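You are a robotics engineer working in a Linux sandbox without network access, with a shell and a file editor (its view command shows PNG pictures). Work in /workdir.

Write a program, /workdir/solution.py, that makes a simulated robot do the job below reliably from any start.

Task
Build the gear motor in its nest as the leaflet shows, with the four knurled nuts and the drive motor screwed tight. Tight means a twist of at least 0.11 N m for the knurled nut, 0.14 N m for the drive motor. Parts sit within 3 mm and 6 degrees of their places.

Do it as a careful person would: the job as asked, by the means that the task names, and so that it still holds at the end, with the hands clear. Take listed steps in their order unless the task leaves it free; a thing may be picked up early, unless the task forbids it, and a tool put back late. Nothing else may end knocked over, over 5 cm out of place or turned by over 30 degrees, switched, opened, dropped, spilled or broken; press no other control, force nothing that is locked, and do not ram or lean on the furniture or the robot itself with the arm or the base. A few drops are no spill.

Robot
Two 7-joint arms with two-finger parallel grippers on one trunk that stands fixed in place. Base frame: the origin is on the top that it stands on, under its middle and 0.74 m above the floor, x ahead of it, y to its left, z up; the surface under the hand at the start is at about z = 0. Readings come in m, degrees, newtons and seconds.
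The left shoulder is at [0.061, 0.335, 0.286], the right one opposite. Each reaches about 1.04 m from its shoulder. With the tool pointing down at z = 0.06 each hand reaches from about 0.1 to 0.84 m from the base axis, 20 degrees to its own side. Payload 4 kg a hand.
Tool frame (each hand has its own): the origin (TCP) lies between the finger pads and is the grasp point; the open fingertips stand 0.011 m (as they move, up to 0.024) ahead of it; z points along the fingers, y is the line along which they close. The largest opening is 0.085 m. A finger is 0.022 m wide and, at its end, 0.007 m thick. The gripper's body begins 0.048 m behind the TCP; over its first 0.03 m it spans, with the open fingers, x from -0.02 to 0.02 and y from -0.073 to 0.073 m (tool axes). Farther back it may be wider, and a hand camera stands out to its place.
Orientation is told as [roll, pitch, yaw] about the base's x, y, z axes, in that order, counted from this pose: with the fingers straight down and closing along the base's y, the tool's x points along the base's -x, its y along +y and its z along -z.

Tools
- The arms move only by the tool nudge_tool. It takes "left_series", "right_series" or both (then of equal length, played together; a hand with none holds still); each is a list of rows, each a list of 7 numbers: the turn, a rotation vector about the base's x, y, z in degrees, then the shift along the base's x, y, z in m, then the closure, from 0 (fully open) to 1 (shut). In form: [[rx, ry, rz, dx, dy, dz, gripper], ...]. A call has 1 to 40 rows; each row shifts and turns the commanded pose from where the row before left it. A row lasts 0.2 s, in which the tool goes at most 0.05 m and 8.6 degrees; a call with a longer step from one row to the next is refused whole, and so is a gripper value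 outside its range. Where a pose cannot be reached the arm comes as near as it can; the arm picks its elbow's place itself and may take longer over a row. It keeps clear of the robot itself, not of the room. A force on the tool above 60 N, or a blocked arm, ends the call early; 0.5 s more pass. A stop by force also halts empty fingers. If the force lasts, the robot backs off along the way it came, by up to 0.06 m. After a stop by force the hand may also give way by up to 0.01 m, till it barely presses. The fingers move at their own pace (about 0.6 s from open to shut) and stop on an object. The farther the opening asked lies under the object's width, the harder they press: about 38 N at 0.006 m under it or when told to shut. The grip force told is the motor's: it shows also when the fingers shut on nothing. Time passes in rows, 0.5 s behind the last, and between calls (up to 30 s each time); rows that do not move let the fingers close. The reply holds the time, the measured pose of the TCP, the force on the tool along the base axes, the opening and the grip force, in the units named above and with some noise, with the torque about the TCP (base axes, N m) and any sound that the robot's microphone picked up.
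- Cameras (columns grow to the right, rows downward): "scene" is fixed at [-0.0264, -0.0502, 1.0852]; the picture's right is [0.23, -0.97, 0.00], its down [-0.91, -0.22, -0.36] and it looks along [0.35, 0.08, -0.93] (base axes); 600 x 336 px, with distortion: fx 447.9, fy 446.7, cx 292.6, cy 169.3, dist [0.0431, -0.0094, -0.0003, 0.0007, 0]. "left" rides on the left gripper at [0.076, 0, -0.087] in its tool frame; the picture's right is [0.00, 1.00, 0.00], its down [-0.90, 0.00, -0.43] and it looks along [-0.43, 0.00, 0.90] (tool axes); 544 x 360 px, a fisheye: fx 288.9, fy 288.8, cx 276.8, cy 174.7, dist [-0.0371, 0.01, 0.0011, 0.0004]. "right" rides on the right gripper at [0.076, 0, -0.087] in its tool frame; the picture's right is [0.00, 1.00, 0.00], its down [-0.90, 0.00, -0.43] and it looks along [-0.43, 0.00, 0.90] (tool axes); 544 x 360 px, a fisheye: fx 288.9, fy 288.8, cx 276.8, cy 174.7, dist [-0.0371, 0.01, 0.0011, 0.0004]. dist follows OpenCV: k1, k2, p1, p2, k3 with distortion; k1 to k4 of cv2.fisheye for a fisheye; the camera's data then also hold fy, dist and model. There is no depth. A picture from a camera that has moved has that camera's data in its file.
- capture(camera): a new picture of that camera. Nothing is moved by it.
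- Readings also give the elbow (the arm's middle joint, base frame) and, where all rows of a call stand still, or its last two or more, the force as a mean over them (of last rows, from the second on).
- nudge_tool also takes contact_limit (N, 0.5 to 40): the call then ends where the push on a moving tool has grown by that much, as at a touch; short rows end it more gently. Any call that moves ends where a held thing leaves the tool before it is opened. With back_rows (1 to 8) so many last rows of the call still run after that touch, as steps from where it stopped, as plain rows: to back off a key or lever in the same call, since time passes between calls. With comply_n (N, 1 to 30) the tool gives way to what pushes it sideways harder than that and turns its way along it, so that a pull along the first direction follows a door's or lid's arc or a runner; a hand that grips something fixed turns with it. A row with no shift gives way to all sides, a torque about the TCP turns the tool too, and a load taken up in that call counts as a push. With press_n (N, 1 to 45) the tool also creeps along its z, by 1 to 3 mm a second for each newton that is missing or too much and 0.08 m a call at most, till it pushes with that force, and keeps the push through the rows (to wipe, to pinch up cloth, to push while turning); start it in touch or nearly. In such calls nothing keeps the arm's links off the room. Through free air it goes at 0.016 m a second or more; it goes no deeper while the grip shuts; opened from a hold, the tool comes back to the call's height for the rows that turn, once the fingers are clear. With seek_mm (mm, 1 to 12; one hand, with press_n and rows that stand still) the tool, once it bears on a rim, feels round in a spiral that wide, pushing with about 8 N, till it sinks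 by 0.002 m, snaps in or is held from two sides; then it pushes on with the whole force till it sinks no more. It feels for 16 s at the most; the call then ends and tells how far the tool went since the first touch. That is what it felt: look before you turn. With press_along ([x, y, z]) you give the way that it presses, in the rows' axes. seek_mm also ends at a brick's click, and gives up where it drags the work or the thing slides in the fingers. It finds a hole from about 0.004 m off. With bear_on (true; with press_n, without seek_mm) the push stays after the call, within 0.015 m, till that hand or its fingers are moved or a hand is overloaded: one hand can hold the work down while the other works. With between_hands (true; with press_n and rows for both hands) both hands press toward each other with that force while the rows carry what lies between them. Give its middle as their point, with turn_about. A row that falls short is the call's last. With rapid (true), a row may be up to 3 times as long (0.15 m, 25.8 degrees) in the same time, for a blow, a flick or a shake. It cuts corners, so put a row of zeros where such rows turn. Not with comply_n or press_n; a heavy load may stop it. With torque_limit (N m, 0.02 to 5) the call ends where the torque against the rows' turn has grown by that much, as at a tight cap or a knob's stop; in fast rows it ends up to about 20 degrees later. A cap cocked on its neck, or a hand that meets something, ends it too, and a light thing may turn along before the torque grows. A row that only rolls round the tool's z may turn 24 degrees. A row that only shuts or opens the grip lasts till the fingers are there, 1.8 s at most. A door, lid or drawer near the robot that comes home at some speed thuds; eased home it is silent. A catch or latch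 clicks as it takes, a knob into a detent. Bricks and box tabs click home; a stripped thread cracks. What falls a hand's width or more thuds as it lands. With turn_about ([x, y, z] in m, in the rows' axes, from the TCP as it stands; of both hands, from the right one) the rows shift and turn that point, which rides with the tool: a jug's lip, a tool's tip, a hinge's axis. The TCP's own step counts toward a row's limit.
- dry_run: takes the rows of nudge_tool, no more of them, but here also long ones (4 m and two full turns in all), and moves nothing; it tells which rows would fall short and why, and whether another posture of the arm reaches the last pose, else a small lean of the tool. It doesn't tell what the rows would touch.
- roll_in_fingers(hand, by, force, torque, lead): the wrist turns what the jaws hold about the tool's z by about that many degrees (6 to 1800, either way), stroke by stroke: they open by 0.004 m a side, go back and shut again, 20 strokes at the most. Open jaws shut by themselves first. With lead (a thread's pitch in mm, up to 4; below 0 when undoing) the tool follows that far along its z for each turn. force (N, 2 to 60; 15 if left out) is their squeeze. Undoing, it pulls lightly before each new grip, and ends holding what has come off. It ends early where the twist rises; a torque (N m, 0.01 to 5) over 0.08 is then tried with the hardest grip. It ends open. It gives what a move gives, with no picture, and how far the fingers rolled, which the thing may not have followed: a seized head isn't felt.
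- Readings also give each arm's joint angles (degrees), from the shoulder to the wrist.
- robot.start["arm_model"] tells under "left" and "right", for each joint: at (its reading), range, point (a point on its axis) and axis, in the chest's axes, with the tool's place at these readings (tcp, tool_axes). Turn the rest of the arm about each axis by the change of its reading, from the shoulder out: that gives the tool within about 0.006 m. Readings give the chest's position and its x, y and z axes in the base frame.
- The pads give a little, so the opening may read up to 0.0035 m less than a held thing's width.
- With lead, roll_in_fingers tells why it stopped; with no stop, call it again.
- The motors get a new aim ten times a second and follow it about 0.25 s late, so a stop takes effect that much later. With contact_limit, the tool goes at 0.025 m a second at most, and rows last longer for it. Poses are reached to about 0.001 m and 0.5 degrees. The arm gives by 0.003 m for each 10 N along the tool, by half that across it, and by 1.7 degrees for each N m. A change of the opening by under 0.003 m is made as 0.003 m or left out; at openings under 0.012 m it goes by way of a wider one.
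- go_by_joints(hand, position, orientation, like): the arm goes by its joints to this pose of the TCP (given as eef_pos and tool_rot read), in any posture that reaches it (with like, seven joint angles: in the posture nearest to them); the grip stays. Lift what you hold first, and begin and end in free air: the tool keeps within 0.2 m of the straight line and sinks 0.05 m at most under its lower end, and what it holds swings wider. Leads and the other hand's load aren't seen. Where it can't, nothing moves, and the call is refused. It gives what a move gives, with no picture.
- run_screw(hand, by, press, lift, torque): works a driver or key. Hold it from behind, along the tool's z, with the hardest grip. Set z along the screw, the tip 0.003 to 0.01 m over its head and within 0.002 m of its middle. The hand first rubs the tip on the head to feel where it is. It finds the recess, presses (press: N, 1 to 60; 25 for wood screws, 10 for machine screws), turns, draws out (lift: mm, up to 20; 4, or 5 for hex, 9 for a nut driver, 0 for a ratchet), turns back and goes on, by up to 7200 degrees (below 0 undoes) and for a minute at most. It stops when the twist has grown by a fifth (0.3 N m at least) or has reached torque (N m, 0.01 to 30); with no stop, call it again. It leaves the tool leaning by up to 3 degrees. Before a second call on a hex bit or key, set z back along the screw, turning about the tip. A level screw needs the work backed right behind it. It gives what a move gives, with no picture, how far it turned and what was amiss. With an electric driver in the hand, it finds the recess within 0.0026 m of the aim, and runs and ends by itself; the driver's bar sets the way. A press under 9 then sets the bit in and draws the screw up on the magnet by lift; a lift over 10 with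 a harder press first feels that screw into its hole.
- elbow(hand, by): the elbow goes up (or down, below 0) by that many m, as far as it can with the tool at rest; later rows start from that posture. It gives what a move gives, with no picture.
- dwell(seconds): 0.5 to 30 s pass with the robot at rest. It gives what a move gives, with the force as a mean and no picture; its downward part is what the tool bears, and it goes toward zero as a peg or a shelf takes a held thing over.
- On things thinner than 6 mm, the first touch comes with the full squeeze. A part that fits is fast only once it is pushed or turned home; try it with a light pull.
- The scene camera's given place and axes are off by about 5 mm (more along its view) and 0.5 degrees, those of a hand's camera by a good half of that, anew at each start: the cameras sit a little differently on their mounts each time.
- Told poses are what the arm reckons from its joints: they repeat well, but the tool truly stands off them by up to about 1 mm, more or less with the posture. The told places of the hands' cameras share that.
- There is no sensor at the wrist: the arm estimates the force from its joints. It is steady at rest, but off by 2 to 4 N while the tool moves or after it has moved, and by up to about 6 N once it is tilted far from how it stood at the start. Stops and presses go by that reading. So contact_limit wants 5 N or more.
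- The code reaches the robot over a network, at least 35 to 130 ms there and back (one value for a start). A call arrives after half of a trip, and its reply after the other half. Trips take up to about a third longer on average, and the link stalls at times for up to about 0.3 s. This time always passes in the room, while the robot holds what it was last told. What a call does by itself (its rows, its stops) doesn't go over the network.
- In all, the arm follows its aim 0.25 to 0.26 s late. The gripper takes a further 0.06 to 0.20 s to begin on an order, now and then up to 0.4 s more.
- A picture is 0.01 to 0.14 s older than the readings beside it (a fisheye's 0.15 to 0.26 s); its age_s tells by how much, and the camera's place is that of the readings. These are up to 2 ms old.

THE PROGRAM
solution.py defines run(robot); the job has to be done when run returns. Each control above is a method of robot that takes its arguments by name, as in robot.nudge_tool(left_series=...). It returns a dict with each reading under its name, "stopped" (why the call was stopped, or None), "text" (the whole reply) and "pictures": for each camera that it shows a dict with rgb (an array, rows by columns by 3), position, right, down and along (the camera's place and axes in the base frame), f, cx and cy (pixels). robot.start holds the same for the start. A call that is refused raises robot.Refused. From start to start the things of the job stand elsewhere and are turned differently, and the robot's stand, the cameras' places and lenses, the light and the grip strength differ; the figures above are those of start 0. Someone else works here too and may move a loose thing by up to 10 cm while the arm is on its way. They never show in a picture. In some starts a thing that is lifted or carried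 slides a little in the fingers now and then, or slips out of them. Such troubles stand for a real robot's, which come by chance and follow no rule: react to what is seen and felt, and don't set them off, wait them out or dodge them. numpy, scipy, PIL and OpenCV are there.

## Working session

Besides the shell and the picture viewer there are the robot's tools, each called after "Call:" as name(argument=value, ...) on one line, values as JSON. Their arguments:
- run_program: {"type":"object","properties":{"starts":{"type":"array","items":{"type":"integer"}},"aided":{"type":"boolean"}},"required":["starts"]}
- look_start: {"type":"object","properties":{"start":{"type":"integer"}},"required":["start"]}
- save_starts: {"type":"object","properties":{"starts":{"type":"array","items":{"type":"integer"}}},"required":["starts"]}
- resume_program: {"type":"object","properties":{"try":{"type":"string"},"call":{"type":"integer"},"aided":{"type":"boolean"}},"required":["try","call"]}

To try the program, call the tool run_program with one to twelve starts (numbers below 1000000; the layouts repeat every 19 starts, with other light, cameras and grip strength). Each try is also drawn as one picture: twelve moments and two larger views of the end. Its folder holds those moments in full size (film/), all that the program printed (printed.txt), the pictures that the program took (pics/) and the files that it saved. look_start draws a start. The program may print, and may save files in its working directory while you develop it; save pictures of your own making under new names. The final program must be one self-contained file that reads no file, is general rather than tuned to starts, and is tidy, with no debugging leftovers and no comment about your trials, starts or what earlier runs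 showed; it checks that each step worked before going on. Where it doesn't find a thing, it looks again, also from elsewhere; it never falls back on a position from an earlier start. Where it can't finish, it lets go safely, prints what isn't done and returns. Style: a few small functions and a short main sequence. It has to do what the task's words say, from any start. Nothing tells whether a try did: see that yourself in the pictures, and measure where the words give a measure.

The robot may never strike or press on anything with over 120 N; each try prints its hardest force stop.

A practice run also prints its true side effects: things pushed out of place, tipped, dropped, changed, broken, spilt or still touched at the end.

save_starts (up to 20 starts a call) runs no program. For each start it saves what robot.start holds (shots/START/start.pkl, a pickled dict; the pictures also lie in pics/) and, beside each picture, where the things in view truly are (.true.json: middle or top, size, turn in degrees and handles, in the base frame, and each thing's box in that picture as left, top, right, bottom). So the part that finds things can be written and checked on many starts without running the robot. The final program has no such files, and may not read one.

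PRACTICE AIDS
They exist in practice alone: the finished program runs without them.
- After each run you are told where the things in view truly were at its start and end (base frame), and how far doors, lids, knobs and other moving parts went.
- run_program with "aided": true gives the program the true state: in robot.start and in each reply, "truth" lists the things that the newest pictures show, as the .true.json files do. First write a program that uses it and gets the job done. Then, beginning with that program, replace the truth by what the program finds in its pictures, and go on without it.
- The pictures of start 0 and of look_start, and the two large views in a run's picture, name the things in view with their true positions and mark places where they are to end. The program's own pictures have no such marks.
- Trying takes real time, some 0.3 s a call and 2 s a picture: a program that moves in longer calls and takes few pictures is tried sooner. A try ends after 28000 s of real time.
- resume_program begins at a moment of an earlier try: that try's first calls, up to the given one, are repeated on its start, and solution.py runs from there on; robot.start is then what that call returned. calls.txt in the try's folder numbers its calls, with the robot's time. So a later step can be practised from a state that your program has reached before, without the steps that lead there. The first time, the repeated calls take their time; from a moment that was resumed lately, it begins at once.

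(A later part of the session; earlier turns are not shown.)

Call:
run_program(starts=[0,2,4,5,7,9,11,12,15,16,8,13], aided=true)

```text
start 0: the program ran to its end; ended at 1050 s after 570 calls; force stops 0; side effects: none; picture: runs/026_start0/film.png
truly, at the start (base frame, m): output flange middle [0.24, 0.224, 0.036], turned -173.0 degrees; bronze bush middle [0.384, 0.192, 0.009], turned 31.0 degrees; output carrier middle [0.249, 0.065, 0.027], turned -43.0 degrees; black carrier middle [0.4, -0.215, 0.049], turned -92.0 degrees; brass planet gear middle [0.378, 0.245, 0.005], turned 144.0 degrees; brass planet gear middle [0.32, -0.141, 0.005], turned 169.0 degrees; brass planet gear middle [0.25, 0.136, 0.005], turned -12.0 degrees; white planet gear middle [0.38, 0.078, 0.005], turned -46.0 degrees; white planet gear middle [0.353, -0.272, 0.005], turned 84.0 degrees; white planet gear middle [0.188, -0.28, 0.005], turned -100.0 degrees; grey ring gear middle [0.305, 0.426, 0.012], turned -25.0 degrees; black ring gear middle [0.247, -0.348, 0.008], turned -36.0 degrees; motor plate middle [0.505, -0.27, 0.006], turned -43.0 degrees; knurled nut middle [0.36, -0.456, 0.007], turned -91.0 degrees; knurled nut middle [0.415, -0.09, 0.007], turned -4.0 degrees; knurled nut middle [0.182, -0.158, 0.007], turned -150.0 degrees
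truly, at the end (base frame, m): output flange middle [0.34, 0.0, 0.07], turned -90.0 degrees; bronze bush middle [0.342, 0.0, 0.048], turned 21.0 degrees; output carrier middle [0.249, 0.065, 0.027], turned -43.0 degrees; black carrier middle [0.4, -0.215, 0.049], turned -92.0 degrees; brass planet gear middle [0.378, 0.245, 0.005], turned 144.0 degrees; brass planet gear middle [0.32, -0.141, 0.005], turned 169.0 degrees; brass planet gear middle [0.25, 0.136, 0.005], turned -12.0 degrees; white planet gear middle [0.38, 0.078, 0.005], turned -46.0 degrees; white planet gear middle [0.353, -0.272, 0.005], turned 84.0 degrees; white planet gear middle [0.188, -0.28, 0.005], turned -100.0 degrees; grey ring gear middle [0.305, 0.426, 0.012], turned -25.0 degrees; black ring gear middle [0.247, -0.348, 0.008], turned -36.0 degrees; motor plate middle [0.505, -0.27, 0.006], turned -43.0 degrees; knurled nut middle [0.36, -0.456, 0.007], turned -91.0 degrees; knurled nut middle [0.415, -0.09, 0.007], turned -4.0 degrees; knurled nut middle [0.182, -0.158, 0.007], turned -150.0 degrees
bronze bush: it was not found; trying again

start 2: the program ran to its end; ended at 1135 s after 607 calls; force stops 0; side effects: none; picture: runs/026_start2/film.png
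truly, at the start (base frame, m): output flange middle [0.443, 0.362, 0.036], turned -162.0 degrees; bronze bush middle [0.231, 0.4, 0.009], turned 116.0 degrees; output carrier middle [0.115, -0.157, 0.027], turned -15.0 degrees; black carrier middle [0.4, -0.115, 0.049], turned -92.0 degrees; brass planet gear middle [0.165, 0.162, 0.005], turned 28.0 degrees; brass planet gear middle [0.231, 0.103, 0.005], turned -94.0 degrees; brass planet gear middle [0.377, 0.379, 0.005], turned -59.0 degrees; white planet gear middle [0.223, 0.283, 0.005], turned 49.0 degrees; white planet gear middle [0.505, 0.062, 0.005], turned -41.0 degrees; white planet gear middle [0.217, -0.243, 0.005], turned 85.0 degrees; grey ring gear middle [0.466, 0.176, 0.012], turned -58.0 degrees; black ring gear middle [0.254, -0.116, 0.008], turned -170.0 degrees; motor plate middle [0.487, -0.123, 0.006], turned 86.0 degrees; knurled nut middle [0.361, -0.25, 0.007], turned 151.0 degrees; knurled nut middle [0.36, 0.004, 0.007], turned 50.0 degrees; knurled nut middle [0.279, -0.209, 0.007], turned -80.0 degrees
truly, at the end (base frame, m): output flange middle [0.338, 0.1, 0.07], turned 179.0 degrees; bronze bush middle [0.34, 0.1, 0.048], turned 145.0 degrees; output carrier middle [0.115, -0.157, 0.027], turned -15.0 degrees; black carrier middle [0.4, -0.115, 0.049], turned -92.0 degrees; brass planet gear middle [0.165, 0.162, 0.005], turned 28.0 degrees; brass planet gear middle [0.231, 0.103, 0.005], turned -94.0 degrees; brass planet gear middle [0.377, 0.379, 0.005], turned -59.0 degrees; white planet gear middle [0.223, 0.283, 0.005], turned 49.0 degrees; white planet gear middle [0.505, 0.062, 0.005], turned -41.0 degrees; white planet gear middle [0.217, -0.243, 0.005], turned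 85.0 degrees; grey ring gear middle [0.466, 0.176, 0.012], turned -58.0 degrees; black ring gear middle [0.254, -0.116, 0.008], turned -170.0 degrees; motor plate middle [0.487, -0.123, 0.006], turned 86.0 degrees; knurled nut middle [0.361, -0.25, 0.007], turned 151.0 degrees; knurled nut middle [0.36, 0.004, 0.007], turned 50.0 degrees; knurled nut middle [0.279, -0.209, 0.007], turned -80.0 degrees
bronze bush: it was not found; trying again

start 4: the program ran to its end; ended at 1169 s after 646 calls; force stops 0; side effects: none; picture: runs/026_start4/film.png
truly, at the start (base frame, m): output flange middle [0.359, 0.307, 0.036], turned -69.0 degrees; bronze bush middle [0.209, 0.176, 0.009], turned -21.0 degrees; output carrier middle [0.243, -0.257, 0.027], turned 23.0 degrees; black carrier middle [0.4, -0.215, 0.049], turned -92.0 degrees; brass planet gear middle [0.256, 0.018, 0.005], turned -43.0 degrees; brass planet gear middle [0.068, 0.25, 0.005], turned -158.0 degrees; brass planet gear middle [0.215, 0.405, 0.005], turned 118.0 degrees; white planet gear middle [0.228, -0.32, 0.005], turned 137.0 degrees; white planet gear middle [0.447, -0.262, 0.005], turned 66.0 degrees; white planet gear middle [0.352, -0.149, 0.005], turned -154.0 degrees; grey ring gear middle [0.357, 0.156, 0.012], turned -15.0 degrees; black ring gear middle [0.285, -0.102, 0.008], turned -79.0 degrees; motor plate middle [0.435, 0.002, 0.006], turned -107.0 degrees; knurled nut middle [0.131, -0.286, 0.007], turned -66.0 degrees; knurled nut middle [0.308, -0.289, 0.007], turned 72.0 degrees; knurled nut middle [0.54, -0.171, 0.007], turned 22.0 degrees
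truly, at the end (base frame, m): output flange middle [0.339, 0.0, 0.07], turned 180.0 degrees; bronze bush middle [0.341, 0.0, 0.048], turned -17.0 degrees; output carrier middle [0.243, -0.257, 0.027], turned 23.0 degrees; black carrier middle [0.4, -0.215, 0.049], turned -92.0 degrees; brass planet gear middle [0.256, 0.018, 0.005], turned -43.0 degrees; brass planet gear middle [0.31, 0.388, 0.005], turned 116.0 degrees; white planet gear middle [0.228, -0.32, 0.005], turned 137.0 degrees; white planet gear middle [0.447, -0.262, 0.005], turned 66.0 degrees; white planet gear middle [0.352, -0.149, 0.005], turned -154.0 degrees; grey ring gear middle [0.357, 0.156, 0.012], turned -15.0 degrees; black ring gear middle [0.285, -0.102, 0.008], turned -79.0 degrees; motor plate middle [0.435, 0.002, 0.006], turned -107.0 degrees; knurled nut middle [0.131, -0.286, 0.007], turned -66.0 degrees; knurled nut middle [0.308, -0.289, 0.007], turned 72.0 degrees; knurled nut middle [0.54, -0.171, 0.007], turned 22.0 degrees; knurled nut middle [0.301, -0.232, 0.007], turned 114.0 degrees
bronze bush: it was not found; trying again

start 5: the program crashed; ended at 433 s after 241 calls; force stops 0; side effects: gm bush is still touched; picture: runs/026_start5/film.png
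truly, at the start (base frame, m): output flange middle [0.314, 0.298, 0.036], turned 86.0 degrees; bronze bush middle [0.326, 0.113, 0.009], turned 101.0 degrees; output carrier middle [0.209, -0.005, 0.027], turned 30.0 degrees; black carrier middle [0.4, -0.215, 0.049], turned -92.0 degrees; brass planet gear middle [0.433, 0.135, 0.005], turned 36.0 degrees; brass planet gear middle [0.345, 0.073, 0.005], turned 144.0 degrees; brass planet gear middle [0.193, 0.377, 0.005], turned -79.0 degrees; white planet gear middle [0.373, -0.071, 0.005], turned -3.0 degrees; white planet gear middle [0.213, -0.175, 0.005], turned 69.0 degrees; white planet gear middle [0.258, -0.079, 0.005], turned -136.0 degrees; grey ring gear middle [0.087, 0.154, 0.012], turned 134.0 degrees; black ring gear middle [0.206, -0.265, 0.008], turned -35.0 degrees; motor plate middle [0.125, -0.012, 0.006], turned -173.0 degrees; knurled nut middle [0.454, -0.335, 0.007], turned 90.0 degrees; knurled nut middle [0.362, -0.311, 0.007], turned 106.0 degrees; knurled nut middle [0.326, -0.186, 0.007], turned -140.0 degrees
truly, at the end (base frame, m): output flange middle [0.341, 0.0, 0.073], turned 90.0 degrees; bronze bush middle [0.341, 0.001, 0.05], turned 92.0 degrees; output carrier middle [0.209, -0.005, 0.027], turned 30.0 degrees; black carrier middle [0.4, -0.215, 0.049], turned -92.0 degrees; brass planet gear middle [0.433, 0.135, 0.005], turned 36.0 degrees; brass planet gear middle [0.345, 0.073, 0.005], turned 144.0 degrees; brass planet gear middle [0.193, 0.377, 0.005], turned -79.0 degrees; white planet gear middle [0.373, -0.071, 0.005], turned -3.0 degrees; white planet gear middle [0.213, -0.175, 0.005], turned 69.0 degrees; white planet gear middle [0.258, -0.079, 0.005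], turned -136.0 degrees; grey ring gear middle [0.087, 0.154, 0.012], turned 134.0 degrees; black ring gear middle [0.206, -0.265, 0.008], turned -35.0 degrees; motor plate middle [0.125, -0.012, 0.006], turned -173.0 degrees; knurled nut middle [0.454, -0.335, 0.007], turned 90.0 degrees; knurled nut middle [0.362, -0.311, 0.007], turned 106.0 degrees; knurled nut middle [0.326, -0.186, 0.007], turned -140.0 degrees
Stopped: DEV END. Not done: output carrier, brass planet gear, brass planet gear, brass planet gear, grey ring gear, b
Traceback (most recent call last):
  File "solution.py", line 1431, in run
    try: _run(robot)
         ~~~~^^^^^^^
  File "solution.py", line 1334, in run
    job.finish()
    ~~~~~~~~~~^^
  File "solution.py", line 1482, in finish
    try: experiment(job)
         ~~~~~~~~~~^^^^^
  File "solution.py", line 1469, in experiment
    t = arm.readings['t']; h = variant(job, kind, place); t = arm.readings['t'] - t
                               ~~~~~~~^^^^^^^^^^^^^^^^^^
  File "solution.py", line 1446, in variant
    arm.lower(z0 + 5.6, 7)
    ~~~~~~~~~^^^^^^^^^^^^^
  File "solution.py", line 1354, in g
    if after: after(self, r, *a, **k)
              ~~~~~^^^^^^^^^^^^^^^^^^
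  File "solution.py", line 1457, in _first
    if CTX['stack'][-2] == 'touch' and step == 2: CTX['first'] = r - 5
       ~~~~~~~~~~~~^^^^
IndexError: list index out of range

start 7: the program did not end by itself; ended at 249 s after 151 calls; force stops 0; side effects: gm flange is still touched; picture: runs/026_start7/film.png
truly, at the start (base frame, m): output flange middle [0.301, 0.429, 0.036], turned -61.0 degrees; bronze bush middle [0.254, 0.241, 0.009], turned -171.0 degrees; output carrier middle [0.23, 0.078, 0.027], turned -12.0 degrees; black carrier middle [0.4, -0.115, 0.049], turned -92.0 degrees; brass planet gear middle [0.31, 0.173, 0.005], turned 73.0 degrees; brass planet gear middle [0.203, 0.232, 0.005], turned -81.0 degrees; brass planet gear middle [0.398, 0.193, 0.005], turned 47.0 degrees; white planet gear middle [0.056, -0.224, 0.005], turned -78.0 degrees; white planet gear middle [0.245, -0.426, 0.005], turned -102.0 degrees; white planet gear middle [0.47, -0.047, 0.005], turned -160.0 degrees; grey ring gear middle [0.25, 0.303, 0.012], turned -78.0 degrees; black ring gear middle [0.303, -0.061, 0.008], turned -28.0 degrees; motor plate middle [0.147, 0.066, 0.006], turned -83.0 degrees; knurled nut middle [0.49, -0.279, 0.007], turned -43.0 degrees; knurled nut middle [0.271, -0.196, 0.007], turned -159.0 degrees; knurled nut middle [0.258, -0.249, 0.007], turned -37.0 degrees
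truly, at the end (base frame, m): output flange middle [0.34, 0.1, 0.075], turned 0.0 degrees; bronze bush middle [0.254, 0.241, 0.009], turned -171.0 degrees; output carrier middle [0.23, 0.078, 0.027], turned -12.0 degrees; black carrier middle [0.4, -0.115, 0.049], turned -92.0 degrees; brass planet gear middle [0.31, 0.173, 0.005], turned 73.0 degrees; brass planet gear middle [0.203, 0.232, 0.005], turned -81.0 degrees; brass planet gear middle [0.398, 0.193, 0.005], turned 47.0 degrees; white planet gear middle [0.056, -0.224, 0.005], turned -78.0 degrees; white planet gear middle [0.245, -0.426, 0.005], turned -102.0 degrees; white planet gear middle [0.47, -0.047, 0.005], turned -160.0 degrees; grey ring gear middle [0.25, 0.303, 0.012], turned -78.0 degrees; black ring gear middle [0.303, -0.061, 0.008], turned -28.0 degrees; motor plate middle [0.147, 0.066, 0.006], turned -83.0 degrees; knurled nut middle [0.49, -0.279, 0.007], turned -43.0 degrees; knurled nut middle [0.271, -0.196, 0.007], turned -159.0 degrees; knurled nut middle [0.258, -0.249, 0.007], turned -37.0 degrees

start 9: the program crashed; ended at 462 s after 263 calls; force stops 0; side effects: gm bush is still touched; picture: runs/026_start9/film.png
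truly, at the start (base frame, m): output flange middle [0.361, 0.378, 0.036], turned -66.0 degrees; bronze bush middle [0.268, 0.415, 0.009], turned 78.0 degrees; output carrier middle [0.248, -0.305, 0.027], turned 3.0 degrees; black carrier middle [0.4, -0.115, 0.049], turned -92.0 degrees; brass planet gear middle [0.514, 0.295, 0.005], turned 116.0 degrees; brass planet gear middle [0.22, 0.232, 0.005], turned 53.0 degrees; brass planet gear middle [0.207, 0.342, 0.005], turned -74.0 degrees; white planet gear middle [0.373, -0.359, 0.005], turned -103.0 degrees; white planet gear middle [0.215, 0.132, 0.005], turned 125.0 degrees; white planet gear middle [0.526, 0.029, 0.005], turned 44.0 degrees; grey ring gear middle [0.489, 0.168, 0.012], turned 103.0 degrees; black ring gear middle [0.382, 0.239, 0.008], turned 37.0 degrees; motor plate middle [0.435, 0.054, 0.006], turned -119.0 degrees; knurled nut middle [0.185, -0.101, 0.007], turned -125.0 degrees; knurled nut middle [0.458, -0.228, 0.007], turned -109.0 degrees; knurled nut middle [0.332, -0.113, 0.007], turned -34.0 degrees
truly, at the end (base frame, m): output flange middle [0.34, 0.101, 0.073], turned 0.0 degrees; bronze bush middle [0.34, 0.1, 0.05], turned 109.0 degrees; output carrier middle [0.248, -0.305, 0.027], turned 3.0 degrees; black carrier middle [0.4, -0.115, 0.049], turned -92.0 degrees; brass planet gear middle [0.514, 0.295, 0.005], turned 116.0 degrees; brass planet gear middle [0.22, 0.232, 0.005], turned 53.0 degrees; brass planet gear middle [0.207, 0.342, 0.005], turned -74.0 degrees; white planet gear middle [0.373, -0.359, 0.005], turned -103.0 degrees; white planet gear middle [0.215, 0.132, 0.005], turned 125.0 degrees; white planet gear middle [0.526, 0.029, 0.005], turned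 44.0 degrees; grey ring gear middle [0.489, 0.168, 0.012], turned 103.0 degrees; black ring gear middle [0.382, 0.239, 0.008], turned 37.0 degrees; motor plate middle [0.435, 0.054, 0.006], turned -119.0 degrees; knurled nut middle [0.185, -0.101, 0.007], turned -125.0 degrees; knurled nut middle [0.458, -0.228, 0.007], turned -109.0 degrees; knurled nut middle [0.332, -0.113, 0.007], turned -34.0 degrees
Stopped: DEV END. Not done: output carrier, brass planet gear, brass planet gear, brass planet gear, grey ring gear, b
Traceback (most recent call last):
  File "solution.py", line 1431, in run
    try: _run(robot)
         ~~~~^^^^^^^
  File "solution.py", line 1334, in run
    job.finish()
    ~~~~~~~~~~^^
  File "solution.py", line 1482, in finish
    try: experiment(job)
         ~~~~~~~~~~^^^^^
  File "solution.py", line 1469, in experiment
    t = arm.readings['t']; h = variant(job, kind, place); t = arm.readings['t'] - t
                               ~~~~~~~^^^^^^^^^^^^^^^^^^
  File "solution.py", line 1446, in variant
    arm.lower(z0 + 5.6, 7)
    ~~~~~~~~~^^^^^^^^^^^^^
  File "solution.py", line 1354, in g
    if after: after(self, r, *a, **k)
              ~~~~~^^^^^^^^^^^^^^^^^^
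  File "solution.py", line 1457, in _first
    if CTX['stack'][-2] == 'touch' and step == 2: CTX['first'] = r - 5
       ~~~~~~~~~~~~^^^^
IndexError: list index out of range

start 11: the program crashed; ended at 450 s after 275 calls; force stops 0; side effects: gm bush is still touched; picture: runs/026_start11/film.png
truly, at the start (base frame, m): output flange middle [0.136, -0.077, 0.036], turned -131.0 degrees; bronze bush middle [0.35, 0.203, 0.009], turned -95.0 degrees; output carrier middle [0.284, -0.327, 0.027], turned -25.0 degrees; black carrier middle [0.4, -0.165, 0.049], turned -92.0 degrees; brass planet gear middle [0.278, 0.278, 0.005], turned 14.0 degrees; brass planet gear middle [0.363, 0.38, 0.005], turned -135.0 degrees; brass planet gear middle [0.459, 0.3, 0.005], turned -37.0 degrees; white planet gear middle [0.19, 0.076, 0.005], turned 79.0 degrees; white planet gear middle [0.527, -0.151, 0.005], turned -16.0 degrees; white planet gear middle [0.201, -0.246, 0.005], turned 16.0 degrees; grey ring gear middle [0.156, 0.209, 0.012], turned -72.0 degrees; black ring gear middle [0.465, -0.041, 0.008], turned 101.0 degrees; motor plate middle [0.491, -0.318, 0.006], turned 167.0 degrees; knurled nut middle [0.331, -0.047, 0.007], turned 163.0 degrees; knurled nut middle [0.339, -0.242, 0.007], turned 111.0 degrees; knurled nut middle [0.103, -0.207, 0.007], turned -60.0 degrees
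truly, at the end (base frame, m): output flange middle [0.34, 0.05, 0.073], turned -90.0 degrees; bronze bush middle [0.341, 0.05, 0.051], turned -162.0 degrees; output carrier middle [0.284, -0.327, 0.027], turned -25.0 degrees; black carrier middle [0.4, -0.165, 0.049], turned -92.0 degrees; brass planet gear middle [0.278, 0.278, 0.005], turned 14.0 degrees; brass planet gear middle [0.363, 0.38, 0.005], turned -135.0 degrees; brass planet gear middle [0.459, 0.3, 0.005], turned -37.0 degrees; white planet gear middle [0.19, 0.076, 0.005], turned 79.0 degrees; white planet gear middle [0.527, -0.151, 0.005], turned -16.0 degrees; white planet gear middle [0.201, -0.246, 0.005], turned 16.0 degrees; grey ring gear middle [0.156, 0.209, 0.012], turned -72.0 degrees; black ring gear middle [0.465, -0.041, 0.008], turned 101.0 degrees; motor plate middle [0.491, -0.318, 0.006], turned 167.0 degrees; knurled nut middle [0.331, -0.047, 0.007], turned 163.0 degrees; knurled nut middle [0.339, -0.242, 0.007], turned 111.0 degrees; knurled nut middle [0.103, -0.207, 0.007], turned -60.0 degrees
Stopped: DEV END. Not done: output carrier, brass planet gear, brass planet gear, brass planet gear, grey ring gear, b
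Traceback (most recent call last):
  File "solution.py", line 1431, in run
    try: _run(robot)
         ~~~~^^^^^^^
  File "solution.py", line 1334, in run
    job.finish()
    ~~~~~~~~~~^^
  File "solution.py", line 1482, in finish
    try: experiment(job)
         ~~~~~~~~~~^^^^^
  File "solution.py", line 1469, in experiment
    t = arm.readings['t']; h = variant(job, kind, place); t = arm.readings['t'] - t
                               ~~~~~~~^^^^^^^^^^^^^^^^^^
  File "solution.py", line 1446, in variant
    arm.lower(z0 + 5.6, 7)
    ~~~~~~~~~^^^^^^^^^^^^^
  File "solution.py", line 1354, in g
    if after: after(self, r, *a, **k)
              ~~~~~^^^^^^^^^^^^^^^^^^
  File "solution.py", line 1457, in _first
    if CTX['stack'][-2] == 'touch' and step == 2: CTX['first'] = r - 5
       ~~~~~~~~~~~~^^^^
IndexError: list index out of range

start 12: the program crashed; ended at 572 s after 354 calls; force stops 0; side effects: gm bush is still touched; picture: runs/026_start12/film.png
truly, at the start (base frame, m): output flange middle [0.177, 0.317, 0.036], turned -101.0 degrees; bronze bush middle [0.416, 0.165, 0.009], turned 144.0 degrees; output carrier middle [0.264, 0.018, 0.027], turned -16.0 degrees; black carrier middle [0.35, -0.065, 0.049], turned -92.0 degrees; brass planet gear middle [0.299, 0.253, 0.005], turned -68.0 degrees; brass planet gear middle [0.254, 0.319, 0.005], turned -138.0 degrees; brass planet gear middle [0.169, 0.207, 0.005], turned 131.0 degrees; white planet gear middle [0.468, -0.071, 0.005], turned -77.0 degrees; white planet gear middle [0.167, -0.091, 0.005], turned 80.0 degrees; white planet gear middle [0.369, 0.117, 0.005], turned -57.0 degrees; grey ring gear middle [0.425, 0.411, 0.012], turned 16.0 degrees;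 black ring gear middle [0.084, 0.118, 0.008], turned -7.0 degrees; motor plate middle [0.551, -0.151, 0.006], turned -158.0 degrees; knurled nut middle [0.125, 0.043, 0.007], turned 21.0 degrees; knurled nut middle [0.231, 0.09, 0.007], turned -63.0 degrees; knurled nut middle [0.295, -0.209, 0.007], turned -165.0 degrees
truly, at the end (base frame, m): output flange middle [0.29, 0.149, 0.073], turned 90.0 degrees; bronze bush middle [0.29, 0.149, 0.051], turned -145.0 degrees; output carrier middle [0.264, 0.018, 0.027], turned -16.0 degrees; black carrier middle [0.35, -0.065, 0.049], turned -92.0 degrees; brass planet gear middle [0.299, 0.253, 0.005], turned -68.0 degrees; brass planet gear middle [0.254, 0.319, 0.005], turned -138.0 degrees; brass planet gear middle [0.169, 0.207, 0.005], turned 131.0 degrees; white planet gear middle [0.468, -0.071, 0.005], turned -77.0 degrees; white planet gear middle [0.167, -0.091, 0.005], turned 80.0 degrees; white planet gear middle [0.369, 0.117, 0.005], turned -57.0 degrees; grey ring gear middle [0.425, 0.411, 0.012], turned 16.0 degrees; black ring gear middle [0.084, 0.118, 0.008], turned -7.0 degrees; motor plate middle [0.551, -0.151, 0.006], turned -158.0 degrees; knurled nut middle [0.125, 0.043, 0.007], turned 21.0 degrees; knurled nut middle [0.231, 0.09, 0.007], turned -63.0 degrees; knurled nut middle [0.295, -0.209, 0.007], turned -165.0 degrees
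Stopped: DEV END. Not done: output carrier, brass planet gear, brass planet gear, brass planet gear, grey ring gear, b
Traceback (most recent call last):
  File "solution.py", line 1431, in run
    try: _run(robot)
         ~~~~^^^^^^^
  File "solution.py", line 1334, in run
    job.finish()
    ~~~~~~~~~~^^
  File "solution.py", line 1482, in finish
    try: experiment(job)
         ~~~~~~~~~~^^^^^
  File "solution.py", line 1469, in experiment
    t = arm.readings['t']; h = variant(job, kind, place); t = arm.readings['t'] - t
                               ~~~~~~~^^^^^^^^^^^^^^^^^^
  File "solution.py", line 1446, in variant
    arm.lower(z0 + 5.6, 7)
    ~~~~~~~~~^^^^^^^^^^^^^
  File "solution.py", line 1354, in g
    if after: after(self, r, *a, **k)
              ~~~~~^^^^^^^^^^^^^^^^^^
  File "solution.py", line 1457, in _first
    if CTX['stack'][-2] == 'touch' and step == 2: CTX['first'] = r - 5
       ~~~~~~~~~~~~^^^^
IndexError: list index out of range

start 15: the program crashed; ended at 500 s after 294 calls; force stops 0; side effects: gm bush is still touched; picture: runs/026_start15/film.png
truly, at the start (base frame, m): output flange middle [0.25, 0.012, 0.036], turned 163.0 degrees; bronze bush middle [0.211, 0.362, 0.009], turned -109.0 degrees; output carrier middle [0.376, 0.249, 0.027], turned -42.0 degrees; black carrier middle [0.4, -0.165, 0.049], turned -92.0 degrees; brass planet gear middle [0.218, 0.125, 0.005], turned -95.0 degrees; brass planet gear middle [0.26, 0.347, 0.005], turned -104.0 degrees; brass planet gear middle [0.189, 0.081, 0.005], turned 141.0 degrees; white planet gear middle [0.324, -0.255, 0.005], turned -36.0 degrees; white planet gear middle [0.147, 0.1, 0.005], turned 66.0 degrees; white planet gear middle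 [0.352, -0.16, 0.005], turned -30.0 degrees; grey ring gear middle [0.464, 0.03, 0.012], turned -71.0 degrees; black ring gear middle [0.241, -0.263, 0.008], turned -165.0 degrees; motor plate middle [0.114, -0.226, 0.006], turned 167.0 degrees; knurled nut middle [0.219, -0.129, 0.007], turned 161.0 degrees; knurled nut middle [0.355, -0.298, 0.007], turned -100.0 degrees; knurled nut middle [0.123, -0.065, 0.007], turned 95.0 degrees
truly, at the end (base frame, m): output flange middle [0.34, 0.05, 0.073], turned 90.0 degrees; bronze bush middle [0.34, 0.05, 0.05], turned -127.0 degrees; output carrier middle [0.376, 0.249, 0.027], turned -42.0 degrees; black carrier middle [0.4, -0.165, 0.049], turned -92.0 degrees; brass planet gear middle [0.218, 0.125, 0.005], turned -95.0 degrees; brass planet gear middle [0.26, 0.347, 0.005], turned -104.0 degrees; brass planet gear middle [0.189, 0.081, 0.005], turned 141.0 degrees; white planet gear middle [0.324, -0.255, 0.005], turned -36.0 degrees; white planet gear middle [0.147, 0.1, 0.005], turned 66.0 degrees; white planet gear middle [0.352, -0.16, 0.005], turned -30.0 degrees; grey ring gear middle [0.464, 0.03, 0.012], turned -71.0 degrees; black ring gear middle [0.241, -0.263, 0.008], turned -165.0 degrees; motor plate middle [0.114, -0.226, 0.006], turned 167.0 degrees; knurled nut middle [0.219, -0.129, 0.007], turned 161.0 degrees; knurled nut middle [0.355, -0.298, 0.007], turned -100.0 degrees; knurled nut middle [0.123, -0.065, 0.007], turned 95.0 degrees
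Stopped: DEV END. Not done: output carrier, brass planet gear, brass planet gear, brass planet gear, grey ring gear, b
Traceback (most recent call last):
  File "solution.py", line 1431, in run
    try: _run(robot)
         ~~~~^^^^^^^
  File "solution.py", line 1334, in run
    job.finish()
    ~~~~~~~~~~^^
  File "solution.py", line 1482, in finish
    try: experiment(job)
         ~~~~~~~~~~^^^^^
  File "solution.py", line 1469, in experiment
    t = arm.readings['t']; h = variant(job, kind, place); t = arm.readings['t'] - t
                               ~~~~~~~^^^^^^^^^^^^^^^^^^
  File "solution.py", line 1446, in variant
    arm.lower(z0 + 5.6, 7)
    ~~~~~~~~~^^^^^^^^^^^^^
  File "solution.py", line 1354, in g
    if after: after(self, r, *a, **k)
              ~~~~~^^^^^^^^^^^^^^^^^^
  File "solution.py", line 1457, in _first
    if CTX['stack'][-2] == 'touch' and step == 2: CTX['first'] = r - 5
       ~~~~~~~~~~~~^^^^
IndexError: list index out of range

start 16: the program ran to its end; ended at 965 s after 555 calls; force stops 0; side effects: none; picture: runs/026_start16/film.png
truly, at the start (base frame, m): output flange middle [0.35, 0.113, 0.036], turned -152.0 degrees; bronze bush middle [0.307, 0.509, 0.009], turned -109.0 degrees; output carrier middle [0.115, 0.122, 0.027], turned -97.0 degrees; black carrier middle [0.3, -0.065, 0.049], turned -92.0 degrees; brass planet gear middle [0.381, 0.304, 0.005], turned 6.0 degrees; brass planet gear middle [0.374, 0.179, 0.005], turned 12.0 degrees; brass planet gear middle [0.131, 0.355, 0.005], turned -165.0 degrees; white planet gear middle [0.291, 0.324, 0.005], turned -109.0 degrees; white planet gear middle [0.226, -0.274, 0.005], turned 79.0 degrees; white planet gear middle [0.1, -0.055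, 0.005], turned -138.0 degrees; grey ring gear middle [0.404, 0.446, 0.012], turned 27.0 degrees; black ring gear middle [0.18, 0.054, 0.008], turned -6.0 degrees; motor plate middle [0.346, -0.263, 0.006], turned 179.0 degrees; knurled nut middle [0.351, -0.144, 0.007], turned 76.0 degrees; knurled nut middle [0.352, 0.018, 0.007], turned -105.0 degrees; knurled nut middle [0.215, -0.221, 0.007], turned -158.0 degrees
truly, at the end (base frame, m): output flange middle [0.24, 0.152, 0.07], turned 1.0 degrees; bronze bush middle [0.24, 0.149, 0.048], turned -108.0 degrees; output carrier middle [0.115, 0.122, 0.027], turned -97.0 degrees; black carrier middle [0.3, -0.065, 0.049], turned -92.0 degrees; brass planet gear middle [0.381, 0.304, 0.005], turned 6.0 degrees; brass planet gear middle [0.374, 0.179, 0.005], turned 12.0 degrees; brass planet gear middle [0.131, 0.355, 0.005], turned -165.0 degrees; white planet gear middle [0.291, 0.324, 0.005], turned -109.0 degrees; white planet gear middle [0.226, -0.274, 0.005], turned 79.0 degrees; white planet gear middle [0.1, -0.055, 0.005], turned -138.0 degrees; grey ring gear middle [0.404, 0.446, 0.012], turned 27.0 degrees; black ring gear middle [0.18, 0.054, 0.008], turned -6.0 degrees; motor plate middle [0.346, -0.263, 0.006], turned 179.0 degrees; knurled nut middle [0.351, -0.144, 0.007], turned 76.0 degrees; knurled nut middle [0.352, 0.018, 0.007], turned -105.0 degrees; knurled nut middle [0.215, -0.221, 0.007], turned -158.0 degrees
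bronze bush: it was not found; trying again

start 8: the program crashed; ended at 460 s after 273 calls; force stops 0; side effects: gm bush is still touched; picture: runs/026_start8/film.png
truly, at the start (base frame, m): output flange middle [0.183, -0.248, 0.036], turned 105.0 degrees; bronze bush middle [0.409, -0.252, 0.009], turned 178.0 degrees; output carrier middle [0.768, -0.018, 0.027], turned -175.0 degrees; black carrier middle [0.665, 0.05, 0.049], turned -2.0 degrees; brass planet gear middle [0.356, -0.014, 0.005], turned 47.0 degrees; brass planet gear middle [0.299, 0.008, 0.005], turned -112.0 degrees; brass planet gear middle [0.345, -0.08, 0.005], turned 24.0 degrees; white planet gear middle [0.751, -0.082, 0.005], turned -106.0 degrees; white planet gear middle [0.546, 0.104, 0.005], turned -70.0 degrees; white planet gear middle [0.885, -0.124, 0.005], turned 146.0 degrees; grey ring gear middle [0.393, -0.137, 0.012], turned 9.0 degrees; black ring gear middle [0.509, -0.096, 0.008], turned 177.0 degrees; motor plate middle [0.671, -0.097, 0.006], turned -8.0 degrees; knurled nut middle [0.867, -0.217, 0.007], turned 39.0 degrees; knurled nut middle [0.651, 0.11, 0.007], turned -49.0 degrees; knurled nut middle [0.652, -0.199, 0.007], turned 83.0 degrees
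truly, at the end (base frame, m): output flange middle [0.449, -0.009, 0.073], turned 0.0 degrees; bronze bush middle [0.449, -0.009, 0.051], turned 73.0 degrees; output carrier middle [0.768, -0.018, 0.027], turned -175.0 degrees; black carrier middle [0.665, 0.05, 0.049], turned -2.0 degrees; brass planet gear middle [0.356, -0.014, 0.005], turned 47.0 degrees; brass planet gear middle [0.299, 0.008, 0.005], turned -112.0 degrees; brass planet gear middle [0.345, -0.08, 0.005], turned 24.0 degrees; white planet gear middle [0.751, -0.082, 0.005], turned -106.0 degrees; white planet gear middle [0.546, 0.104, 0.005], turned -70.0 degrees; white planet gear middle [0.885, -0.124, 0.005], turned 146.0 degrees; grey ring gear middle [0.393, -0.137, 0.012], turned 9.0 degrees; black ring gear middle [0.509, -0.096, 0.008], turned 177.0 degrees; motor plate middle [0.671, -0.097, 0.006], turned -8.0 degrees; knurled nut middle [0.867, -0.217, 0.007], turned 39.0 degrees; knurled nut middle [0.651, 0.11, 0.007], turned -49.0 degrees; knurled nut middle [0.652, -0.199, 0.007], turned 83.0 degrees
Stopped: DEV END. Not done: output carrier, brass planet gear, brass planet gear, brass planet gear, grey ring gear, b
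Traceback (most recent call last):
  File "solution.py", line 1431, in run
    try: _run(robot)
         ~~~~^^^^^^^
  File "solution.py", line 1334, in run
    job.finish()
    ~~~~~~~~~~^^
  File "solution.py", line 1482, in finish
    try: experiment(job)
         ~~~~~~~~~~^^^^^
  File "solution.py", line 1469, in experiment
    t = arm.readings['t']; h = variant(job, kind, place); t = arm.readings['t'] - t
                               ~~~~~~~^^^^^^^^^^^^^^^^^^
  File "solution.py", line 1446, in variant
    arm.lower(z0 + 5.6, 7)
    ~~~~~~~~~^^^^^^^^^^^^^
  File "solution.py", line 1354, in g
    if after: after(self, r, *a, **k)
              ~~~~~^^^^^^^^^^^^^^^^^^
  File "solution.py", line 1457, in _first
    if CTX['stack'][-2] == 'touch' and step == 2: CTX['first'] = r - 5
       ~~~~~~~~~~~~^^^^
IndexError: list index out of range

start 13: the program ran to its end; ended at 1114 s after 596 calls; force stops 0; side effects: none; picture: runs/026_start13/film.png
truly, at the start (base frame, m): output flange middle [0.111, 0.194, 0.036], turned 65.0 degrees; bronze bush middle [0.472, 0.157, 0.009], turned 97.0 degrees; output carrier middle [0.489, -0.173, 0.026], turned 65.0 degrees; black carrier middle [0.4, -0.215, 0.049], turned -92.0 degrees; brass planet gear middle [0.272, 0.429, 0.005], turned 53.0 degrees; brass planet gear middle [0.175, 0.109, 0.005], turned -15.0 degrees; brass planet gear middle [0.405, -0.038, 0.005], turned -86.0 degrees; white planet gear middle [0.329, -0.099, 0.005], turned 136.0 degrees; white planet gear middle [0.275, 0.043, 0.005], turned 60.0 degrees; white planet gear middle [0.186, -0.214, 0.005], turned 51.0 degrees; grey ring gear middle [0.295, 0.283, 0.012], turned 134.0 degrees; black ring gear middle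 [0.472, -0.082, 0.008], turned -63.0 degrees; motor plate middle [0.476, -0.242, 0.006], turned 166.0 degrees; knurled nut middle [0.37, -0.469, 0.007], turned 114.0 degrees; knurled nut middle [0.163, -0.382, 0.007], turned 77.0 degrees; knurled nut middle [0.308, -0.159, 0.007], turned -158.0 degrees
truly, at the end (base frame, m): output flange middle [0.34, 0.0, 0.07], turned 89.0 degrees; bronze bush middle [0.343, 0.001, 0.048], turned 141.0 degrees; output carrier middle [0.489, -0.173, 0.026], turned 65.0 degrees; black carrier middle [0.4, -0.215, 0.049], turned -92.0 degrees; brass planet gear middle [0.272, 0.429, 0.005], turned 53.0 degrees; brass planet gear middle [0.175, 0.109, 0.005], turned -15.0 degrees; brass planet gear middle [0.405, -0.038, 0.005], turned -86.0 degrees; white planet gear middle [0.329, -0.099, 0.005], turned 136.0 degrees; white planet gear middle [0.275, 0.043, 0.005], turned 60.0 degrees; white planet gear middle [0.186, -0.214, 0.005], turned 51.0 degrees; grey ring gear middle [0.295, 0.283, 0.012], turned 134.0 degrees; black ring gear middle [0.472, -0.082, 0.008], turned -63.0 degrees; motor plate middle [0.476, -0.242, 0.006], turned 166.0 degrees; knurled nut middle [0.37, -0.469, 0.007], turned 114.0 degrees; knurled nut middle [0.163, -0.382, 0.007], turned 77.0 degrees; knurled nut middle [0.308, -0.159, 0.007], turned -158.0 degrees
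bronze bush: it was not found; trying again
```

```bash
cd /workdir && for s in 0 2 4 13 16; do echo "== $s"; awk '/== bronze bush/{f=1} f{print}' runs/026_start$s/log.txt | grep -v "fit \|plan\|held v" | cut -c1-170 | head -24; done; echo; tail -5 runs/026_start7/log.txt; tail -3 runs/026_start7/calls.txt; cat runs/026_start7/printed.txt | tail
```

```text
== 0
  291 == bronze bush real 420
  314   picked w22.0 f 37.0 [  0.01   0.   -19.15] y-0.0
  318    TRUE held [ 0.39 -0.   -8.85] top 0.2 tilt 1
  330    lower lower left 5.10 [-1.2  1.3  1.7] [-0.6  0.4]
  348    press 14 1.5 [ 0.46  0.93 44.05] y-89.6 [0.  0.1 7.3] ['the right tool went since the first touch: [-0.0001, 0.0, -0.006]']
  363    lower lower left 7.74 [-0.6  0.5  1. ] [0.6 0.2]
  366    press 20 None [ 1.16  0.33 45.35] y-90.2 [-3.3 -4.  18.6] []
  367    touch -0.36
  388    seen True body [0.8  0.78 0.  ] y-0.0 spin 0.0
in place: bronze bush
  410   picked w22.0 f 36.8 [ -0.05   0.   -19.35] y-0.0
  434    press 9 1.0 [ 1.16  0.83 43.85] y-90.1 [-1.9 -5.5  6.7] ['the right tool went since the first touch: [-0.0001, -0.0002, -0.0016]']
  454    lower lower left 8.54 [-1.9  2.   1.6] [0.2 0.1]
  456    press 20 None [ 1.26  0.53 48.85] y-90.1 [-5.5 -2.2 20.7] []
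  458    press 32 None [ 0.86  0.53 48.15] y-90.1 [-8.  -6.  33.7] []
  461    press 45 None [ 0.86  0.63 48.15] y-90.1 [-10.1  -8.6  44.3] []
  464    press 45 None [ 0.96  0.63 48.15] y-90.1 [-10.1  -8.5  44.4] []
  465    touch 2.44
  465 TRIAL C e [-0.48 -0.33] hand 2.5 first 3.5 final 2.4 t 23
  478    lower lower left 2.80 [-0.4 -0.7  5.7] [0.3 0.8]
  479   GRASP BLOCKED
  479    TROUBLE [] the fingers do not get at it in the nest
  484 == bronze bush real 681
  495    TROUBLE ['pick', 'sight'] what lies there does not look like it
== 2
  304 == bronze bush real 428
  333   picked w21.2 f 25.7 [ -1.27   0.   -17.23] y0.0 t25.0
  342    lower lower left 6.45 [ 0.  -1.4  2. ] [-0.1 -0.1]
  350   set down [360. 260.  18.] y165.0
  378   picked w21.2 f 25.2 [ -0.21  -0.   -18.95] y-0.0
  383    TRUE held [-0.14 -0.1  -9.55] top -0.5 tilt 0
  404    lower lower left 3.00 [-2.7 -0.1  1.7] [-0.1  0.1]
  421    press 14 1.5 [ 0.57 -0.23 42.35] y-177.9 [-1.6  2.5  9.8] ['the left tool went since the first touch: [0.0007, 0.0002, -0.0072]']
  434    lower lower left 10.04 [-1.5 -0.7  0.5] [0.  0.2]
  436    press 20 None [ 0.17 -0.73 46.75] y179.9 [-5.2  2.1 17.6] []
  439    press 32 None [ 0.07 -0.53 45.45] y179.9 [-7.4  4.5 33. ] []
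  440    touch -0.26
  463    seen True body [ 0.78 -1.03  0.  ] y-0.1 spin 0.0
in place: bronze bush
  480   picked w21.2 f 26.2 [  0.09   0.   -19.05] y-0.0
  510    lower lower left 10.24 [-0.2  0.7  3.6] [ 1.  -1.1]
  513    press 20 None [ 3.07 -3.13 50.55] y-180.0 [-1.3  1.3 21.6] []
  515    press 32 None [ 3.17 -3.13 50.55] y-180.0 [-3.2  1.4 30.9] []
  518    press 45 None [ 3.17 -3.13 50.55] y-180.0 [-5.6  3.8 45.2] []
  520    press 45 None [ 3.17 -3.13 50.55] y-180.0 [-5.5  3.7 45.3] []
  522    touch 4.84
  522 TRIAL B e [ 0.21 -0.64] hand 5.1 first 5.2 final 4.8 t 14
  532    lower lower left 2.00 [-1.3  0.4  4.5] [ 0.4 -0.1]
  534   GRASP BLOCKED
== 4
  378 == bronze bush real 527
  412   picked w20.7 f 22.3 [ -0.32   0.   -18.94] y-0.0
  417    TRUE held [-0.48 -0.26 -9.76] top -0.8 tilt 0
  427    lower lower left 2.90 [1.2 0.5 4.7] [0.5 0.1]
  436    STOP ['add', 'insert', 'call'] stopped in row 3 (right hand): it sank and bears again, or is held from two sides; the commanded pose is now the measured one
  450    lower lower left 8.73 [ 0.7  0.5 -0.4] [ 0.6 -0.1]
  452    press 20 None [ 0.41  0.17 45.44] y-90.2 [-2.  -3.4 20.6] []
  454    touch -0.27
  475    seen True body [0.88 0.33 0.  ] y-0.1 spin 0.0
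in place: bronze bush
  502   picked w20.7 f 20.8 [ -0.26   0.   -19.04] y-0.0
  527    press 9 1.0 [ 0.31 -0.54 43.24] y-89.0 [2.6 1.4 4.7] ['the right tool went since the first touch: [-0.0012, -0.0007, -0.0028]']
  545    lower lower left 7.93 [ 1.1 -0.4  0.6] [0.2 0.3]
  547    press 20 None [ 0.81  0.47 48.44] y-90.0 [-3.1 -5.7 22.2] []
  550    press 32 None [ 0.51  0.67 48.14] y-90.0 [-4.2 -8.1 30.7] []
  552    press 45 None [ 0.51  0.67 48.14] y-90.0 [ -6.3 -11.2  43.7] []
  554    press 45 None [ 0.5   0.77 48.14] y-90.0 [ -6.7 -11.8  45.9] []
  556    touch 2.43
  556 TRIAL C e [ 0.45 -0.35] hand 2.2 first 2.9 final 2.4 t 23
  572    lower lower left 2.59 [ 0.1 -0.9  5.8] [0.1 0.3]
  573   GRASP BLOCKED
  573    TROUBLE [] the fingers do not get at it in the nest
  578 == bronze bush real 778
  593    TROUBLE ['pick', 'sight'] what lies there does not look like it
== 13
  333 == bronze bush real 466
  351   picked w22.1 f 40.2 [ -0.29   0.   -18.64] y0.0
  355    TRUE held [-0.26  0.3  -9.66] top -0.7 tilt 0
  366    lower lower left 5.80 [-0.4 -0.4 -0.9] [0.7 0. ]
  383    press 14 1.5 [ 1.    0.91 47.64] y-90.2 [-0.7  1.   7.4] ['the right tool went since the first touch: [-0.0003, 0.0011, -0.0043]']
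  394    lower lower left 12.52 [-3.1 -0.9 -1.4] [-0.2  0.2]
  397    press 20 None [ 0.8  -0.29 51.44] y-90.2 [-5.6 -6.7 19.8] []
  399    press 32 None [ 0.2  -0.09 45.04] y-90.0 [-6.3 -8.3 31.8] []
  401    touch -0.68
  422    seen True body [0.92 1.17 0.  ] y0.0 spin 0.0
in place: bronze bush
  440   picked w22.1 f 40.9 [ -0.16   0.   -18.64] y-0.0
  467    press 9 1.0 [ 1.5   1.11 43.04] y-87.9 [-4.4 -1.6  4.5] ['the right tool went since the first touch: [-0.0002, 0.0, -0.0028]']
  482    lower lower left 7.92 [ 1.  -1.1 -0.2] [-0.1 -0.2]
  485    press 20 None [ 0.9   1.41 48.34] y-90.2 [-2.5 -5.6 19.2] []
  487    press 32 None [ 0.9   1.51 48.34] y-90.2 [-4.9 -8.5 32.1] []
  490    press 45 None [ 0.6   1.61 48.04] y-90.2 [ -7.4 -11.3  44.6] []
  492    press 45 None [ 0.6   1.61 48.04] y-90.2 [ -7.3 -11.5  45. ] []
  494    touch 2.32
  494 TRIAL C e [ 0.   -0.75] hand 2.4 first 2.9 final 2.3 t 25
  505    lower lower left 2.28 [-0.2 -1.8  5.4] [ 0.5 -0.4]
  506   GRASP BLOCKED
  506    TROUBLE [] the fingers do not get at it in the nest
  512 == bronze bush real 708
== 16
  281 == bronze bush real 397
  304   picked w20.8 f 18.7 [  0.19   0.   -18.92] y-0.0
  312    TRUE held [-0.54  0.8  -8.98] top 0.0 tilt 0
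  324    lower lower left 5.00 [-1.8 -0.5  0.9] [-0.3  0.1]
  330    STOP ['add', 'insert', 'call'] stopped in row 3 (left hand): it sank and bears again, or is held from two sides; the commanded pose is now the measured one
  340    lower lower left 7.70 [-1.  -0.4  0. ] [ 0.5 -0.3]
  343    press 20 None [ 1.45 -0.98 47.02] y-180.0 [-0.2  3.1 19.7] []
  345    press 32 None [ 1.75 -1.18 45.42] y179.9 [-1.   1.2 30.7] []
  346    touch -0.30
  365    seen True body [ 0.71 -0.44  0.  ] y0.0 spin 0.0
in place: bronze bush
  387   picked w20.8 f 19.5 [  0.14   0.   -18.82] y-0.0
  410    lower lower left 7.30 [-1.1 -1.2  1. ] [ 0.4 -0.3]
  412    press 20 None [ 1.15 -1.18 47.92] y179.8 [-3.   1.6 18.8] []
  415    press 32 None [ 1.15 -1.08 47.92] y179.8 [-4.2  3.2 30.7] []
  417    press 45 None [ 1.15 -1.08 47.92] y179.8 [-5.3  5.3 45.6] []
  419    press 45 None [ 1.25 -1.08 47.92] y179.8 [-5.2  5.2 45.5] []
  420    touch 2.20
  420 TRIAL B e [-0.39 -0.02] hand 5.0 first 2.3 final 2.2 t 10
  429    lower lower left 2.26 [-2.  -1.8  5.5] [ 0.2 -0.2]
  430   GRASP BLOCKED
  430    TROUBLE [] the fingers do not get at it in the nest
  435 == bronze bush real 577
  451    TROUBLE ['pick', 'sight'] what lies there does not look like it

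  219    fit sight v34 q0.97 d [-0.51 -0.28  0.  ] y-1.0 z16.0
  222    fit sight v35 q0.96 d [ 0.22 -0.17  0.32] y0.1 z16.3
  232   picked w56.0 f 26.5 [  0.22   0.   -10.23] y-180.0
  239    held v36 q0.65 [ 0.07 -0.    0.09]
  239    TRUE held [-0.52  0.42 19.33] top -0.7 tilt 0
149 246.3 s nudge_tool
150 247.3 s nudge_tool
151 249.1 s nudge_tool
```

```bash
cd /workdir && for s in 5 8 9 11 12 15; do echo "== $s"; awk '/== bronze bush/{f=1} f{print}' runs/026_start$s/log.txt | grep  "lower insert\|press\|touch\|TROUBLE\|STOP\|picked" | cut -c1-150 | head -14; done
```

```text
== 5
  329   picked w21.6 f 28.9 [ -0.04   0.   -18.92] y-0.0
  359    press 14 1.5 [-0.4  -0.14 46.42] y-87.2 [-1.8 -2.3  8.9] ['the right tool went since the first touch: [-0.0006, 0.0002, -0.0052]']
  375    press 20 None [ 0.5  -0.14 52.32] y-89.7 [-1.8 -3.7 19.9] []
  378    press 32 None [ 0.6  -0.14 49.82] y-89.7 [-3.8 -5.9 32. ] []
  380    press 45 None [ 0.6  -0.14 45.02] y-89.7 [ -5.6 -11.2  46.1] []
  382    touch -0.69
  422   picked w21.3 f 25.3 [ -0.1    0.   -19.02] y-0.0
    if CTX['stack'][-2] == 'touch' and step == 2: CTX['first'] = r - 5
== 8
  356   picked w22.1 f 25.1 [ -0.26   0.   -18.96] y-0.0
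  396    press 14 1.5 [-0.01 -0.71 39.66] y90.1 [-2.3 -3.5  6.3] ['the right tool went since the first touch: [0.0008, 0.0004, -0.0104]']
  410    press 20 None [ 0.09 -0.71 45.16] y90.1 [-3.6 -6.5 20.8] []
  411    touch -0.56
  452   picked w20.8 f 24.9 [ -0.1    0.   -18.86] y-0.0
    if CTX['stack'][-2] == 'touch' and step == 2: CTX['first'] = r - 5
== 9
  317   picked w20.7 f 32.4 [ -2.77   0.   -17.74] y-0.0 t15.0
  364   picked w20.7 f 32.6 [ -0.13  -0.   -18.65] y-0.0
  396    STOP ['add', 'insert', 'call'] stopped in row 3 (left hand): it sank and bears again, or is held from two sides; the commanded pose is now th
  411    press 20 None [-0.28 -0.76 45.45] y179.9 [-1.9  0.8 18.2] []
  412    touch -0.26
  455   picked w20.7 f 32.6 [ -0.     0.   -19.26] y-0.0
    if CTX['stack'][-2] == 'touch' and step == 2: CTX['first'] = r - 5
== 11
  310   picked w21.6 f 37.8 [ -0.14   0.   -19.06] y0.0
  344    press 14 1.5 [ 0.86  0.19 44.66] y90.8 [0.1 1.4 5.8] ['the left tool went since the first touch: [-0.0001, 0.0002, -0.0052]']
  359    press 20 None [ 0.46 -0.41 45.66] y90.0 [-2.8  4.5 16.4] []
  360    touch -0.06
  394   picked w21.3 f 33.7 [ -0.23   0.   -18.56] y-0.0
  418    STOP ['call'] stopped in row 3 (left hand): it sank and bears again, or is held from two sides; the commanded pose is now the measured one
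  431    touch 0.04
  441   picked w20.7 f 33.4 [  0.07   0.   -18.56] y-0.0
    if CTX['stack'][-2] == 'touch' and step == 2: CTX['first'] = r - 5
== 12
  342   picked w22.1 f 33.5 [ -0.21   0.   -18.94] y-0.0
  372    press 14 1.5 [-1.22 -0.13 43.64] y178.4 [ 6.3 -0.2  3. ] ['the left tool went since the first touch: [-0.001, 0.0002, -0.0082]']
  388    press 20 None [ 0.88 -0.53 45.34] y179.3 [ 0.4  2.3 19.6] []
  389    touch -0.37
  423   picked w22.1 f 33.8 [  0.13   0.   -18.84] y-0.0
  448    touch 0.03
  460   picked w22.1 f 33.6 [  0.23   0.   -18.94] y-0.0
  486    press 9 1.0 [ 1.18  0.57 39.84] y-179.8 [6.  0.1 3.5] ['the left tool went since the first touch: [0.0, 0.0009, -0.0048]']
  500    touch -0.27
  514   picked w20.9 f 33.4 [ -0.17   0.   -18.84] y-0.0
  530    STOP ['call'] stopped in row 3 (left hand): it sank and bears again, or is held from two sides; the commanded pose is now the measured one
  548    touch -0.27
  563   picked w20.9 f 29.2 [  0.23   0.   -18.64] y-0.0
    if CTX['stack'][-2] == 'touch' and step == 2: CTX['first'] = r - 5
== 15
  314   picked w22.1 f 32.2 [  2.3   -0.   -17.77] y0.0 t-15.0
  355   picked w22.1 f 28.1 [  0.03   0.   -18.35] y0.0
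  378    STOP ['add', 'insert', 'call'] stopped in row 3 (right hand): it sank and bears again, or is held from two sides; the commanded pose is now t
  397    press 20 None [ 1.11  2.19 51.95] y-90.1 [-4.5 -1.2 19.6] []
  399    press 32 None [ 1.51  2.59 45.55] y-90.2 [-4.5 -5.2 31.9] []
  401    touch -0.16
  440   picked w21.3 f 24.2 [  0.06   0.   -18.45] y-0.0
  456    STOP ['call'] stopped in row 3 (right hand): it sank and bears again, or is held from two sides; the commanded pose is now the measured one
  471    touch 0.04
  484   picked w21.3 f 24.0 [ -0.14   0.   -18.45] y-0.0
    if CTX['stack'][-2] == 'touch' and step == 2: CTX['first'] = r - 5
```

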